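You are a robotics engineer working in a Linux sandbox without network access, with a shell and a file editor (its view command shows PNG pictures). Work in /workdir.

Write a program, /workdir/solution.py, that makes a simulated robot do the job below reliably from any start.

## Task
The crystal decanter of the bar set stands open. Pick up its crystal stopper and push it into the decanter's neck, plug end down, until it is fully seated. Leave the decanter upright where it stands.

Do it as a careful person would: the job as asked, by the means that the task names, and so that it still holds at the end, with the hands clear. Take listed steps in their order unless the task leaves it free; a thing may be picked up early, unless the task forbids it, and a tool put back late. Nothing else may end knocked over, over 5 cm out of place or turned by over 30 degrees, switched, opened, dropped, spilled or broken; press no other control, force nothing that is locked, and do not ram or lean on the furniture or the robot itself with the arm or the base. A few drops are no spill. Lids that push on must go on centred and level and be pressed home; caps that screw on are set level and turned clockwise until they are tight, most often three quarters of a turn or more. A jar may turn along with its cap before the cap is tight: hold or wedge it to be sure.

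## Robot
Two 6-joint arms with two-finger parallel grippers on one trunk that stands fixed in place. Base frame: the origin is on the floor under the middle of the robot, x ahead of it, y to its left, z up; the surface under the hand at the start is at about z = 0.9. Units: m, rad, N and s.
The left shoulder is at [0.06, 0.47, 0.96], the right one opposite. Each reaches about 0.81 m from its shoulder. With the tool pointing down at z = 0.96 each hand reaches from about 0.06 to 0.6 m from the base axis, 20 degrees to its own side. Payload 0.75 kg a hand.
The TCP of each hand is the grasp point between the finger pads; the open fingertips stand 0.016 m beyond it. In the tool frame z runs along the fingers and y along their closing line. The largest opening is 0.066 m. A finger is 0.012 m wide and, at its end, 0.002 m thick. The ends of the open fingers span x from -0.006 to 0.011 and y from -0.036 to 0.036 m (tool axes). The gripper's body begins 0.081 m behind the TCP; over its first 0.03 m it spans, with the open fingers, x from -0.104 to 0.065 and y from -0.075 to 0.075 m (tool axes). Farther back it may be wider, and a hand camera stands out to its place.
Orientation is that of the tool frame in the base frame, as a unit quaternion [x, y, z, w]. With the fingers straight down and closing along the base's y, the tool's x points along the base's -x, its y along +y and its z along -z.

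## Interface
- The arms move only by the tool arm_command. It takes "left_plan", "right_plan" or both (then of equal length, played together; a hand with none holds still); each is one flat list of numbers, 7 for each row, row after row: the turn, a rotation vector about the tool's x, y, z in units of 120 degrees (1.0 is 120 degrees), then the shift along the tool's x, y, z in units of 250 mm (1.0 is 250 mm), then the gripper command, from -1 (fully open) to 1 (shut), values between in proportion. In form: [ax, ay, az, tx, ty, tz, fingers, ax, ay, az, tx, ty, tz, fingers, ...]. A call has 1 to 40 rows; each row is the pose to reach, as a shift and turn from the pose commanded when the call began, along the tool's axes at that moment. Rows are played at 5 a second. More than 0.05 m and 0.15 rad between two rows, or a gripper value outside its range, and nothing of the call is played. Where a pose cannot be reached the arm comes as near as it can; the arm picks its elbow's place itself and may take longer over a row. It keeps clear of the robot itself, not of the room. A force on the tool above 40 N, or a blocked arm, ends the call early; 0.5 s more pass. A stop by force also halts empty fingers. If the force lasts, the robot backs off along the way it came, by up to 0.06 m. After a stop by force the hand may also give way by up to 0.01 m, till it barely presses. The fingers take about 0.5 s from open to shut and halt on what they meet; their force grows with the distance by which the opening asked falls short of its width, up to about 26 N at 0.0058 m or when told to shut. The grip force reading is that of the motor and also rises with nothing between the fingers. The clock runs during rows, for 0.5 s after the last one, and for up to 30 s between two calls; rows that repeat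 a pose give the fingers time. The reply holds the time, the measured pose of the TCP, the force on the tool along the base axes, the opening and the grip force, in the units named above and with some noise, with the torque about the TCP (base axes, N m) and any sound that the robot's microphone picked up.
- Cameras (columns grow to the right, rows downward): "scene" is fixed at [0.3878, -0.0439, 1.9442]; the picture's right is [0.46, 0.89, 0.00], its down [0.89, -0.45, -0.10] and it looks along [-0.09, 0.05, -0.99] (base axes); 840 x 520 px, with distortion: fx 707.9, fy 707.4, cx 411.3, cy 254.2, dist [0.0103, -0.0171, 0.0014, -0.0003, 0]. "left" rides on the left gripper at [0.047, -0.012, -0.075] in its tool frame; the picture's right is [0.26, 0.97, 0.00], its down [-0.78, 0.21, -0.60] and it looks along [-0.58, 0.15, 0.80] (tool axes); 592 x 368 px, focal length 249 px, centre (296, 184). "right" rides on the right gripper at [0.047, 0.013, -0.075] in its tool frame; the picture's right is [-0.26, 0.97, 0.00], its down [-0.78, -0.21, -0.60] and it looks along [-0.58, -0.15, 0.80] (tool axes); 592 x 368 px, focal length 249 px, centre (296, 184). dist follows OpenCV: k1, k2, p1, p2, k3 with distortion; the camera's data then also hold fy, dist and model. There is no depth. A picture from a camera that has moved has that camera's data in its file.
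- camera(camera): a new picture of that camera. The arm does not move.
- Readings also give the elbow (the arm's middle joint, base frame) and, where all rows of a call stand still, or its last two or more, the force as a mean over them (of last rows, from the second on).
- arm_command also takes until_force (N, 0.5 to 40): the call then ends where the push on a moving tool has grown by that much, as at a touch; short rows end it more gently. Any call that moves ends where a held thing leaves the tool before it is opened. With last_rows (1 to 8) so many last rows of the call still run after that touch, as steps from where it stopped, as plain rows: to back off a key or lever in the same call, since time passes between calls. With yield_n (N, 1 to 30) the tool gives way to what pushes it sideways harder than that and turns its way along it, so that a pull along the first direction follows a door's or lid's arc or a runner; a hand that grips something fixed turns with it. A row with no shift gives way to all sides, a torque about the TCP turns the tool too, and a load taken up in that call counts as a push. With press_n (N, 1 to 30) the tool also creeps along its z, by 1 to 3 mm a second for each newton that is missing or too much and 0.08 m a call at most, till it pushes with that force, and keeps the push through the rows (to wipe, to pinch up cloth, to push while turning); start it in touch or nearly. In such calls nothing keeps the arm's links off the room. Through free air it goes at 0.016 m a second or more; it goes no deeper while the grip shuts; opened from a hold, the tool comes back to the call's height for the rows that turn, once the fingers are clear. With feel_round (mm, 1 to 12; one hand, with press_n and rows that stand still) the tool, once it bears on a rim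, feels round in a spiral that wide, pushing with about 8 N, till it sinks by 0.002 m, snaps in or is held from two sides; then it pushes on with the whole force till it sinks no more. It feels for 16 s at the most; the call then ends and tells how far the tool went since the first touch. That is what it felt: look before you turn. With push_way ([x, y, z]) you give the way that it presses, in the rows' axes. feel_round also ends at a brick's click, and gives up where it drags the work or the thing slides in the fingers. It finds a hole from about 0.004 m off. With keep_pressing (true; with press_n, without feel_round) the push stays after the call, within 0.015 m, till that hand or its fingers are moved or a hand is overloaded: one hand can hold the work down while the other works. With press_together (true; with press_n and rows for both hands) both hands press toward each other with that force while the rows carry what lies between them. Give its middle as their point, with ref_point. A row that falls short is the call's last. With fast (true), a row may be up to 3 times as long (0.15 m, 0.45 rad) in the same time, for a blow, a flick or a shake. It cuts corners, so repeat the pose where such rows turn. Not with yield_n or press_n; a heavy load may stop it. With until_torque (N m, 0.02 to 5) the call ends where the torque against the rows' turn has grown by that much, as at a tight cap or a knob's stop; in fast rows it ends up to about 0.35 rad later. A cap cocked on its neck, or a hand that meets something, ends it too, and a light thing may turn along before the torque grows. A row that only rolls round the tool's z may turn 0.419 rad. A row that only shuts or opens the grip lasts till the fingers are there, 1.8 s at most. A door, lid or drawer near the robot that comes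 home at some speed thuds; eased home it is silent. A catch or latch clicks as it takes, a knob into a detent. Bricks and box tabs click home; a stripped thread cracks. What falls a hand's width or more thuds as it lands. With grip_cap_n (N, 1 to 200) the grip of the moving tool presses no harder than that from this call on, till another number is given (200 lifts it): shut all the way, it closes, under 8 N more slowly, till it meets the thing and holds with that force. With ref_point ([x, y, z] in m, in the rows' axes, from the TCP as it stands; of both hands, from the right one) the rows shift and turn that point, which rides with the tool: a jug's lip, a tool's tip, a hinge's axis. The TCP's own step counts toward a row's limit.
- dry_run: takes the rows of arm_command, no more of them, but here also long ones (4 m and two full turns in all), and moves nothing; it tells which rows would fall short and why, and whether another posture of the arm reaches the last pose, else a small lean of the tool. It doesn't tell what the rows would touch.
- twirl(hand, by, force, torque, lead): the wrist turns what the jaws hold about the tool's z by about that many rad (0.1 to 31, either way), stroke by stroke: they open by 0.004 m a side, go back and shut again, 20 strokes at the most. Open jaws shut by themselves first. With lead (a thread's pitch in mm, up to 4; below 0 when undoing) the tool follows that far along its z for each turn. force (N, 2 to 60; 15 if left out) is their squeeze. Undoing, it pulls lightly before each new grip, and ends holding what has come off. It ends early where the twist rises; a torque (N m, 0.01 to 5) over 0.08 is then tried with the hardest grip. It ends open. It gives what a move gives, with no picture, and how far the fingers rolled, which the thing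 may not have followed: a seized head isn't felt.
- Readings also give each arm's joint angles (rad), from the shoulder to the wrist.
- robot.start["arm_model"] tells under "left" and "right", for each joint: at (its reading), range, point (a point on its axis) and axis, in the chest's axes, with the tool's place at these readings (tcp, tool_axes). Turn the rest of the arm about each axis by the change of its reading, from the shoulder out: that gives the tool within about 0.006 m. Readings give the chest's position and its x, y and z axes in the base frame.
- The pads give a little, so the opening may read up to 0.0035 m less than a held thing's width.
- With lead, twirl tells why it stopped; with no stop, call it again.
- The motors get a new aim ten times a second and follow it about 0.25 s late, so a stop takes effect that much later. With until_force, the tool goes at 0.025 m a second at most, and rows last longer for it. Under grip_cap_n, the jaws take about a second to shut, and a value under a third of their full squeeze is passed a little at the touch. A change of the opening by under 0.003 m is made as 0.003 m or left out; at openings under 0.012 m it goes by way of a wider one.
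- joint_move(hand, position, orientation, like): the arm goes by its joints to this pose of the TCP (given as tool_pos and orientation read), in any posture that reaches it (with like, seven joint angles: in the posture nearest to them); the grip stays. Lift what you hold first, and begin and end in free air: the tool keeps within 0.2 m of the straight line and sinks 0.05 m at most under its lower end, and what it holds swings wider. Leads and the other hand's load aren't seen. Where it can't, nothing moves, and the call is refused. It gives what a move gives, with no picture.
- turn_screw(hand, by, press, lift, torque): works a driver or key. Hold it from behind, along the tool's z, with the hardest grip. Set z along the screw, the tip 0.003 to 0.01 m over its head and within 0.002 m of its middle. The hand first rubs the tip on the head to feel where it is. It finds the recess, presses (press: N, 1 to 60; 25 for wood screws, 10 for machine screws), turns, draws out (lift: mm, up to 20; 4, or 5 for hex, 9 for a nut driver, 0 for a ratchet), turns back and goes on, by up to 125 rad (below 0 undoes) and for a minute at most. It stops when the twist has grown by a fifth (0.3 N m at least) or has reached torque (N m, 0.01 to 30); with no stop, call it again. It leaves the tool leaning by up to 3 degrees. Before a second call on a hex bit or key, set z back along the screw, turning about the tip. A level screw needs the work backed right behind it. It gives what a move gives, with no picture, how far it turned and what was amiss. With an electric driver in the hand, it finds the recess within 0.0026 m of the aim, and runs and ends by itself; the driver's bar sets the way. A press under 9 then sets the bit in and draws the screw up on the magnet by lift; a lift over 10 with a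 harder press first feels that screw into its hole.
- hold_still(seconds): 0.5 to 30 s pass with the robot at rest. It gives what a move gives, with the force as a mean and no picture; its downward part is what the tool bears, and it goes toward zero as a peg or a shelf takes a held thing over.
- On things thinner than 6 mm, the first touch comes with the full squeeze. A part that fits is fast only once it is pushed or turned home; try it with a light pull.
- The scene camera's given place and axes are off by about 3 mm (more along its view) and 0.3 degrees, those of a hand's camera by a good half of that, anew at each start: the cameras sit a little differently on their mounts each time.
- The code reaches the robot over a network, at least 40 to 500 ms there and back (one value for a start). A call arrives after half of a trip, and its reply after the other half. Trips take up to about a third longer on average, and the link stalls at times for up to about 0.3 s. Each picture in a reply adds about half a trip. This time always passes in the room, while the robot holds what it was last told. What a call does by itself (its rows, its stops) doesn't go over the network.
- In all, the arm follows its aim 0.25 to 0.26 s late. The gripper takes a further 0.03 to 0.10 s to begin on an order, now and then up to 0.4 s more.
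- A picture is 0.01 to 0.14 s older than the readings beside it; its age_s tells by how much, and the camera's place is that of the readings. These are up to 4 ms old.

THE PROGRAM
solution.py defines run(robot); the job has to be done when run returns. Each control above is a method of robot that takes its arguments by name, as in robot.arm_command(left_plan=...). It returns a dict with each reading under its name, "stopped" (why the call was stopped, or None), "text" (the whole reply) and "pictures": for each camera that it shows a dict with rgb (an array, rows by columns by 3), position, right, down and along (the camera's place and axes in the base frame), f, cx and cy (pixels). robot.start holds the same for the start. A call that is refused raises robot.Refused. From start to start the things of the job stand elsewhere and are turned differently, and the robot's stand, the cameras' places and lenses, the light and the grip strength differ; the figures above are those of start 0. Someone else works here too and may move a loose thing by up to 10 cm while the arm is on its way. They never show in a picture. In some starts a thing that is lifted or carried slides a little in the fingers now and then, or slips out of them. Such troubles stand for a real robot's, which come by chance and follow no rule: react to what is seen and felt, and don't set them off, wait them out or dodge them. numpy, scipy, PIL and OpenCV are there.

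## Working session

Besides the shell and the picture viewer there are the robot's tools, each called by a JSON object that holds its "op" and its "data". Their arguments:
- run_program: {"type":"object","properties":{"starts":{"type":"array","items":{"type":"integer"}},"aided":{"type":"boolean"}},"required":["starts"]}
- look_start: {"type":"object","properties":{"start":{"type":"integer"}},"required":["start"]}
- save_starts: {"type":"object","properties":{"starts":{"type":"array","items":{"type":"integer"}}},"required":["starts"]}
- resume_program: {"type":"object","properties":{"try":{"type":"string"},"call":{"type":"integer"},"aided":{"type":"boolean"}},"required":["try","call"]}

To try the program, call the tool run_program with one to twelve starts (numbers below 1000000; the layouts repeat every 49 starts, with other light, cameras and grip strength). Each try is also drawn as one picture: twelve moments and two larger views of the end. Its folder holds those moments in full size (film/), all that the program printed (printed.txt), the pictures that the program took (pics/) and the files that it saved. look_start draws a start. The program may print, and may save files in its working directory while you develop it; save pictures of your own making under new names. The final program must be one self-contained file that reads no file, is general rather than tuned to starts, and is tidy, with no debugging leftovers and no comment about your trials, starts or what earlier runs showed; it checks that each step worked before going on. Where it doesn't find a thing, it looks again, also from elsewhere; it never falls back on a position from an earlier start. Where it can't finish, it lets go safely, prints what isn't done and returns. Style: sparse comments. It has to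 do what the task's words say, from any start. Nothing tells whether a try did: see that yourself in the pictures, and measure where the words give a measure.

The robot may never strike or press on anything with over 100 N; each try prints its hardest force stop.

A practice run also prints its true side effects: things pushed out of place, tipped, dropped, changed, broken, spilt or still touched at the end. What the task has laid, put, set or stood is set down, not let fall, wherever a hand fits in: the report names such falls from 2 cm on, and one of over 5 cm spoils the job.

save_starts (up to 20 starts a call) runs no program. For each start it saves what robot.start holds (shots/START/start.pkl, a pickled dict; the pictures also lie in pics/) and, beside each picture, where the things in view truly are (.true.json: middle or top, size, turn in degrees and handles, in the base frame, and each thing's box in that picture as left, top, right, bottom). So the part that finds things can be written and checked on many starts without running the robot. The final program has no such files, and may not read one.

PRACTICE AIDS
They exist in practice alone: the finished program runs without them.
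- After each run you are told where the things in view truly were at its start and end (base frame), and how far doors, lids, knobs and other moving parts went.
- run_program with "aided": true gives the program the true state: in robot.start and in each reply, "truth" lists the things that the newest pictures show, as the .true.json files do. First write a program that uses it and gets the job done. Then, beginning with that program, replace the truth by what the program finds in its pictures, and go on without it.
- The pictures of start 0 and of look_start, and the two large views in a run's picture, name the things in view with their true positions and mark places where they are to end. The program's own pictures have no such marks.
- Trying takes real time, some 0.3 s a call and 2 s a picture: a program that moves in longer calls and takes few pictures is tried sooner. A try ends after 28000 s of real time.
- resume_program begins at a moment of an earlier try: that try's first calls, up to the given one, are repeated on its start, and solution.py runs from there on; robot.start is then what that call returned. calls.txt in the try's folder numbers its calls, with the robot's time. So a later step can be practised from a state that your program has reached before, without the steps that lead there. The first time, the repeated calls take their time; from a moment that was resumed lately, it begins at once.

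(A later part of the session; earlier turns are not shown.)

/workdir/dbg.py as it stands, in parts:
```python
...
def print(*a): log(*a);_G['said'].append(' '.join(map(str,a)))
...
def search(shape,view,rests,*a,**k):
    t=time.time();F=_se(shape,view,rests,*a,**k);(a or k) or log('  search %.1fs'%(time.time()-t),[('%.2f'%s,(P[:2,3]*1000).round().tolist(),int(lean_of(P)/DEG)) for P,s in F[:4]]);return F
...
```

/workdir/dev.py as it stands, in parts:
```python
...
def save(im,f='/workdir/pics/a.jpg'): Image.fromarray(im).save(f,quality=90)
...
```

```bash
cd /workdir && tail -22 runs/022_start15/log.txt | cut -c1-210; grep -h -B4 -A1 "decanter is not" runs/022_start1[67]/log.txt | cut -c1-200; grep -h "fit insert\|fit press" runs/022_*/log.txt | awk '{printf "%s%s ", $3,$4} /press S/{print ""}'
```

```text
  settle 1 [ 0.1  0.8 -0.  -0.1  0.1  0.2]
    TRUE sto [0.43, 0.1, 0.96] y-90.0 t2 dec [0.344, -0.033, 0.994] y69.0 t0
  look left - [0. 0. 0. 0. 0. 0.] held 0.34 d [-1.   1.   1.4] [0.3 0.1 0.1] at [426.   94.9 928.5]
   tile 5 pic 7
== insert t 45.7 call 18 left
    call 19 t 48.1 [0.4303, 0.0926, 1.083] [-0.4, -1.6, -0.5] 0.0 stopped in row 5 (left hand): the held thing left the tool; the commanded pose is now the measured one
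the stopper slipped out of the fingers
== survey t 52.8 call 21
    TRUE dec [0.344, -0.033, 0.994] y69.0 t0
  search 1.5s [('0.34', [341.0, -38.0], 0), ('0.16', [364.0, -47.0], 0), ('0.14', [349.0, -17.0], 0), ('0.12', [320.0, -14.0], 0)]
  look right placed [ 0.1 -0.5 -0.   0.  -0.   0. ]
  identify D [ 340.7  -38.4 1004. ] ['0.33'] [ 341.1  -38.7 1004. ] 0
   tile 6 pic 9
    TRUE sto [0.439, 0.102, 0.927] y-70.0 t57 dec [0.344, -0.033, 0.994] y69.0 t0
  look left placed [-0.1 -0.2 -0.6  0.1  0.  -0.1]
  identify S [436.3 103.8 930. ] ['0.16', '0.18', '0.25', '0.22'] [446.1 107.  931. ] 66
   tile 7 pic 10
== pick t 72.8 call 28 left (array([ 0. ,  0. , 48.7]), 135)
  look left NOT PLACED [0. 0. 0. 0. 0. 0.]
  fit pick S 0.17 [423.6  70.2 909.3] d [ 8.6 -4.8 -2.2  0.   0.   4.8]
   tile 8 pic 11
the stopper is not where it was
  look right placed [-0.6 -1.2 -1.4 -0.3  0.1 -0. ] held 0.37 d [ 3.  -0.   3.2] [ 0.1 -6.7  0.1] at [ 376.7 -200.5 1118. ]
   tile 18 pic 21
  fit insert D 0.14 [ 448.8 -137.3  900. ] d [-1.  -0.4  0.   0.   0.   0. ]
   tile 19 pic 21
the decanter is not where it was
== set_down t 151.8 call 71 right (array([371.2,  91.9, 901.4]), 0)
--
  look left placed [ 0.7  0.7  0.6  0.  -0.1  0.1] held 0.36 d [ 0.1 -0.1 -0.5] [-0.6  0.1 -0.3] at [ 269.7  113.5 1119.6]
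   tile 6 pic 8
  fit insert D 0.13 [322.6  29.  900. ] d [1.  0.3 0.  0.  0.  0. ]
   tile 7 pic 8
the decanter is not where it was
== set_down t 44.3 call 20 left (array([385.5, 149.5, 901.3]), 0)
D0.28 D0.27 D0.39 D0.03 S0.33 
D0.31 D0.21 D0.31 D0.04 S0.30 
D0.27 D0.14 D0.25 D0.00 S0.35 
D0.36 D0.15 D0.21 D0.00 S0.33 
D0.14 D0.19 D0.38 D0.48 D0.07 S0.44 
D0.13 D0.22 D0.32 D0.38 D0.07 S0.39 
D0.33 D0.21 D0.37 D0.07 S0.32 
D0.31 D0.30 D0.44 D0.04 S0.43 
D0.21 D0.22 D0.39 D0.03 S0.45 
D0.35 D0.22 D0.36 D0.07 S0.39 
D0.29 D0.22 D0.28 D0.00 S0.31 
```

```bash
cd /workdir && cat > tiles.py <<'EOF'
import sys,numpy as np
from PIL import Image
T=[]
for a in sys.argv[1:]:
    if 'start' in a: im=np.array(Image.open(f'/workdir/runs/{a}/fits.jpg'));continue
    i=int(a);T.append(im[i//4*276:i//4*276+276,i%4*444:i%4*444+444])
c=min(3,len(T));T+=[T[0]*0]*(-len(T)%c)
Image.fromarray(np.vstack([np.hstack(T[i:i+c]) for i in range(0,len(T),c)])).save('/workdir/pics/a.jpg',quality=88)
EOF
python tiles.py 022_start15 7 8 022_start16 19 022_start17 7 022_start13 9 13
```

```text
(no output)
```

View /workdir/pics/a.jpg

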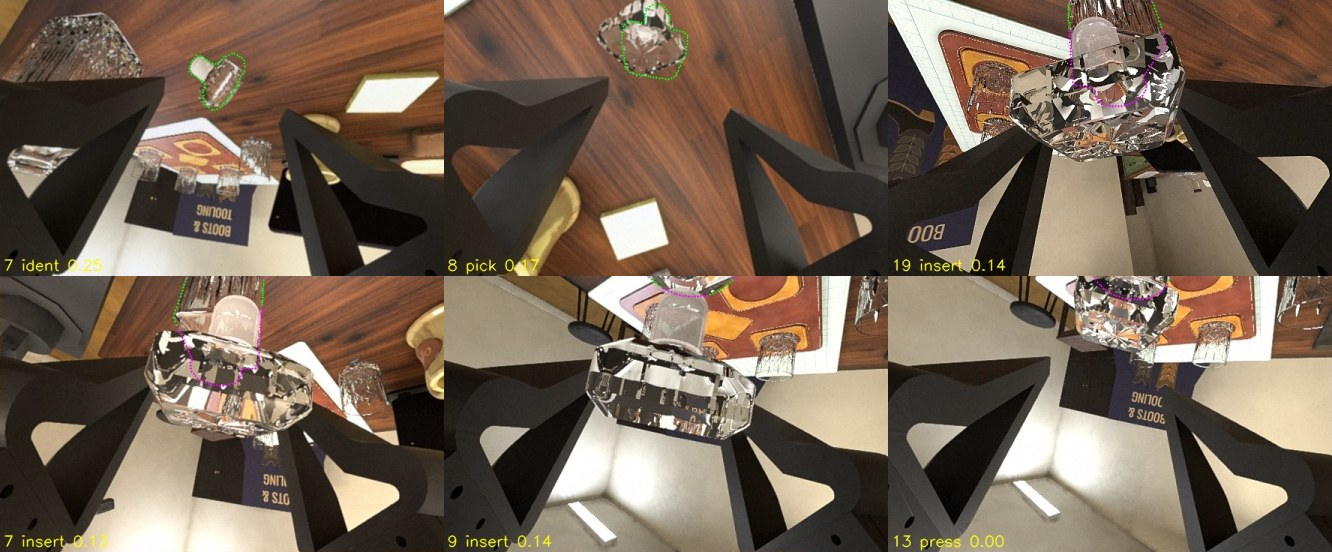

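```bash
cd /workdir && for s in 2 16; do grep -A12 -B3 "left the tool" runs/022_start$s/log.txt | grep -E "==|call|TRUE|identify S" | cut -c1-170; done; grep -h "held 0" runs/022_*/log.txt | sed 's/.*held //' | awk '{print $1}' | sort | uniq -c | tr '\n' ' '; echo; grep  "held 0" runs/022_*/log.txt | python -c "
import sys,re,numpy as np
for l in sys.stdin:
    m=re.search(r'held (\S+) d \[(.*?)\] \[(.*?)\]',l);d=np.array(m[2].split(),float);r=np.array(m[3].split(),float)
    if np.abs(d).max()>2.5 or np.abs(r).max()>3: print(l[5:17],m[1],d,r)
"; grep -h "== press" -A9 runs/022_start{5,13,16}/log.txt | cut -c1-250
```

```text
== insert t 83.7 call 40 right
    call 41 t 87.0 [0.3861, 0.0153, 1.0928] [2.9, 6.0, 4.9] 0.0 stopped in row 8 (right hand): the held thing left the tool; the commanded pose is now the measured one
== survey t 91.3 call 43
    TRUE dec [0.48, -0.137, 0.994] y-29.0 t0
    TRUE sto [0.419, 0.085, 0.924] y-110.0 t65 dec [0.48, -0.137, 0.994] y-29.0 t0
  identify S [406.1  79.7 930. ] ['0.19', '0.18', '0.43', '0.23'] [402.2  80.4 931. ] 66
== pick t 110.4 call 50 left (array([-0. , -0. , 48.7]), 145)
== set_down t 41.8 call 19 left (array([400.,  60., 900.]), 0)
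    call 20 t 44.2 [0.4276, 0.1489, 1.0264] [2.1, -3.1, 3.1] 0.0 stopped in row 5 (left hand): the held thing left the tool; the commanded pose is now the measured one
== survey t 48.6 call 22
    TRUE dec [0.458, -0.137, 0.994] y8.0 t0
    TRUE sto [0.433, 0.133, 0.924] y-98.0 t65 dec [0.458, -0.137, 0.994] y8.0 t0
  identify S [419.  118.8 930. ] ['0.12', '0.18', '0.44', '0.22'] [423.3 119.6 931. ] 66
== pick t 66.7 call 29 left (array([ 0. , -0. , 48.7]), 120)
      1 0.31       3 0.32       7 0.33       7 0.34       5 0.35       5 0.36       9 0.37       3 0.38       4 0.39       2 0.40       1 0.41       1 0.42       4 0.43       2 0.44       3 0.45       2 0.46       1 0.47       2 0.48       1 0.49 
022_start16/ 0.43 [-4.6  0.6 35.6] [-1.1 -1.   1.3]
022_start16/ 0.37 [ 3.  -0.   3.2] [ 0.1 -6.7  0.1]
022_start18/ 0.36 [-1.2 -0.7  3.1] [-1.   1.5  0.1]
022_start18/ 0.36 [ 0.6  0.5 -2.6] [ 0.9 -1.5 -0.3]
022_start7/l 0.35 [ 5.  -0.1 10.7] [ 0.1 -4.8 -0.1]
== press t 62.4 call 28 left
    call 29 t 64.4 [0.2987, -0.0599, 1.1149] [9.8, -21.2, 7.0] 0.0603 
    call 30 t 67.9 [0.2973, -0.057, 1.1138] [-5.0, 9.4, -8.4] 0.0603 heard: snap | stopped in row 14 (left hand): the force on the tool changed by as much as was asked; the commanded pose now lies on the row's line, as far along as the tool got
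    call 31 t 70.0 [0.2973, -0.057, 1.1138] [1.2, -3.2, 3.7] 0.066 
    TRUE sto [0.302, -0.056, 1.099] y-154.0 t0 dec [0.302, -0.056, 0.994] y143.0 t0
  look left - [0. 0. 0. 0. 0. 0.]
  fit release S 0.50 [ 302.3  -58.6 1067.3] d [ 0.2 -0.2  0.5  3.6  1.4  0.1]
   tile 12 pic 11
    call 33 t 72.9 [0.2981, -0.0565, 1.1522] [-7.1, 13.9, -8.2] 0.066 
    call 34 t 75.3 [0.2842, -0.0238, 1.1817] [8.5, -16.6, 6.5] 0.066 
--
== press t 72.2 call 33 left
    call 34 t 74.1 [0.4521, -0.0258, 1.127] [10.7, -16.6, 9.1] 0.0605 
    call 35 t 78.2 [0.4487, -0.0228, 1.1251] [-9.6, 10.9, -9.6] 0.0605 heard: snap | stopped in row 17 (left hand): the force on the tool changed by as much as was asked; the commanded pose now lies on the row's line, as far along as the tool got
    call 36 t 80.0 [0.4491, -0.0224, 1.1254] [-5.7, 8.5, -5.0] 0.066 
    TRUE sto [0.456, -0.017, 1.099] y-48.0 t0 dec [0.456, -0.017, 0.994] y-88.0 t0
  look left - [0. 0. 0. 0. 0. 0.]
  fit release S 0.39 [ 459.7   -9.3 1070. ] d [-0.1 -0.1  2.4  1.   0.9  0. ]
   tile 12 pic 11
    call 38 t 82.8 [0.4494, -0.0215, 1.1639] [-12.4, 17.4, -10.0] 0.066 
    call 39 t 85.2 [0.4222, 0.0078, 1.1878] [12.9, -15.9, 5.6] 0.066 
--
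== press t 232.2 call 108 right
    call 109 t 234.0 [0.4603, -0.1348, 1.113] [4.2, 4.8, 3.1] 0.0602 
    call 110 t 235.7 [0.4583, -0.1365, 1.1134] [-11.0, -10.1, -11.0] 0.0602 stopped in row 5 (right hand): the force on the tool changed by as much as was asked; the commanded pose now lies on the row's line, as far along as the tool got
    call 111 t 239.3 [0.4587, -0.1363, 1.111] [-5.7, -4.1, -8.4] 0.0602 heard: snap | stopped in row 15 (right hand): the force on the tool changed by as much as was asked; the commanded pose now lies on the row's line, as far along as the tool got
    call 112 t 241.1 [0.4584, -0.1365, 1.1108] [-3.2, -3.5, -3.7] 0.0661 
    TRUE sto [0.458, -0.137, 1.099] y-141.0 t0 dec [0.458, -0.137, 0.994] y8.0 t0
  look right - [0. 0. 0. 0. 0. 0.]
  fit release S 0.32 [ 453.9 -134.9 1067.4] d [ 0.  -2.1 -0.4 -3.3  2.8  0.9]
   tile 34 pic 34
    call 114 t 243.6 [0.4584, -0.136, 1.1483] [-13.4, -10.3, -10.4] 0.0661 
```

```bash
cd /workdir && grep -B12 -A14 "35.6" runs/022_start16/log.txt | grep -v settle | cut -c1-170; n=$(grep -A1 "35.6" runs/022_start16/log.txt | grep tile | awk '{print $2}'); python tiles.py 022_start16 $((n-2)) $((n-1)) $n
```

```text
  fit pick S 0.45 [429.9 163.6 911.5] d [ 0.3 -0.2  0.   0.   0.  -0.8]
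   tile 8 pic 11
  look left placed [ 0.1 -0.2 -0.2  0.  -0.  -0. ]
  fit pick S 0.45 [429.7 163.5 911.5] d [-0.1 -0.1  0.  -0.  -0.   0.2]
   tile 9 pic 12
  look left - [0. 0. 0. 0. 0. 0.]
  fit pick S 0.43 [430.  163.6 911. ] d [ 0.3  0.1 -0.5  0.   0.   0.1]
   tile 10 pic 13
    TRUE sto [0.433, 0.133, 0.925] y-101.0 t65 dec [0.458, -0.137, 0.994] y8.0 t0
  look left - [0. 0. 0. 0. 0. 0.] held 0.43 d [-4.6  0.6 35.6] [-1.1 -1.   1.3] at [431.3 162.4 912.1]
   tile 11 pic 14
== set_down t 92.4 call 43 left (array([370.,  90., 900.]), 0)
    TRUE sto [0.378, 0.09, 0.995] y-121.0 t2 dec [0.458, -0.137, 0.994] y8.0 t0
  look left placed [-0.  -0.   0.1 -0.  -0.   0. ] held 0.45 d [-0.3 -0.3  2. ] [-0.   1.5  0.8] at [371.9  91.5 963.2]
   tile 12 pic 15
    call 47 t 103.8 [0.3973, 0.1227, 0.9635] [0.7, 2.5, 11.8] 0.0602 
    call 49 t 107.9 [0.3972, 0.1228, 0.9632] [3.6, -1.0, 0.4] 0.0661 
    TRUE sto [0.378, 0.091, 0.932] y-120.0 t0 dec [0.458, -0.137, 0.994] y8.0 t0
  look left - [0. 0. 0. 0. 0. 0.]
  fit release S 0.42 [371.1  92.2 900.1] d [ 0.5  0.8 -0.3  1.4 -0.5 -0.3]
   tile 13 pic 16
    call 51 t 110.2 [0.3963, 0.1241, 0.9964] [-0.4, -0.1, -8.6] 0.0661 
    call 52 t 112.4 [0.4167, 0.1628, 1.0189] [-5.6, 1.0, -6.2] 0.0661 
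== pick t 112.4 call 52 right (array([ 0. ,  0. , 48.7]), 140)
```

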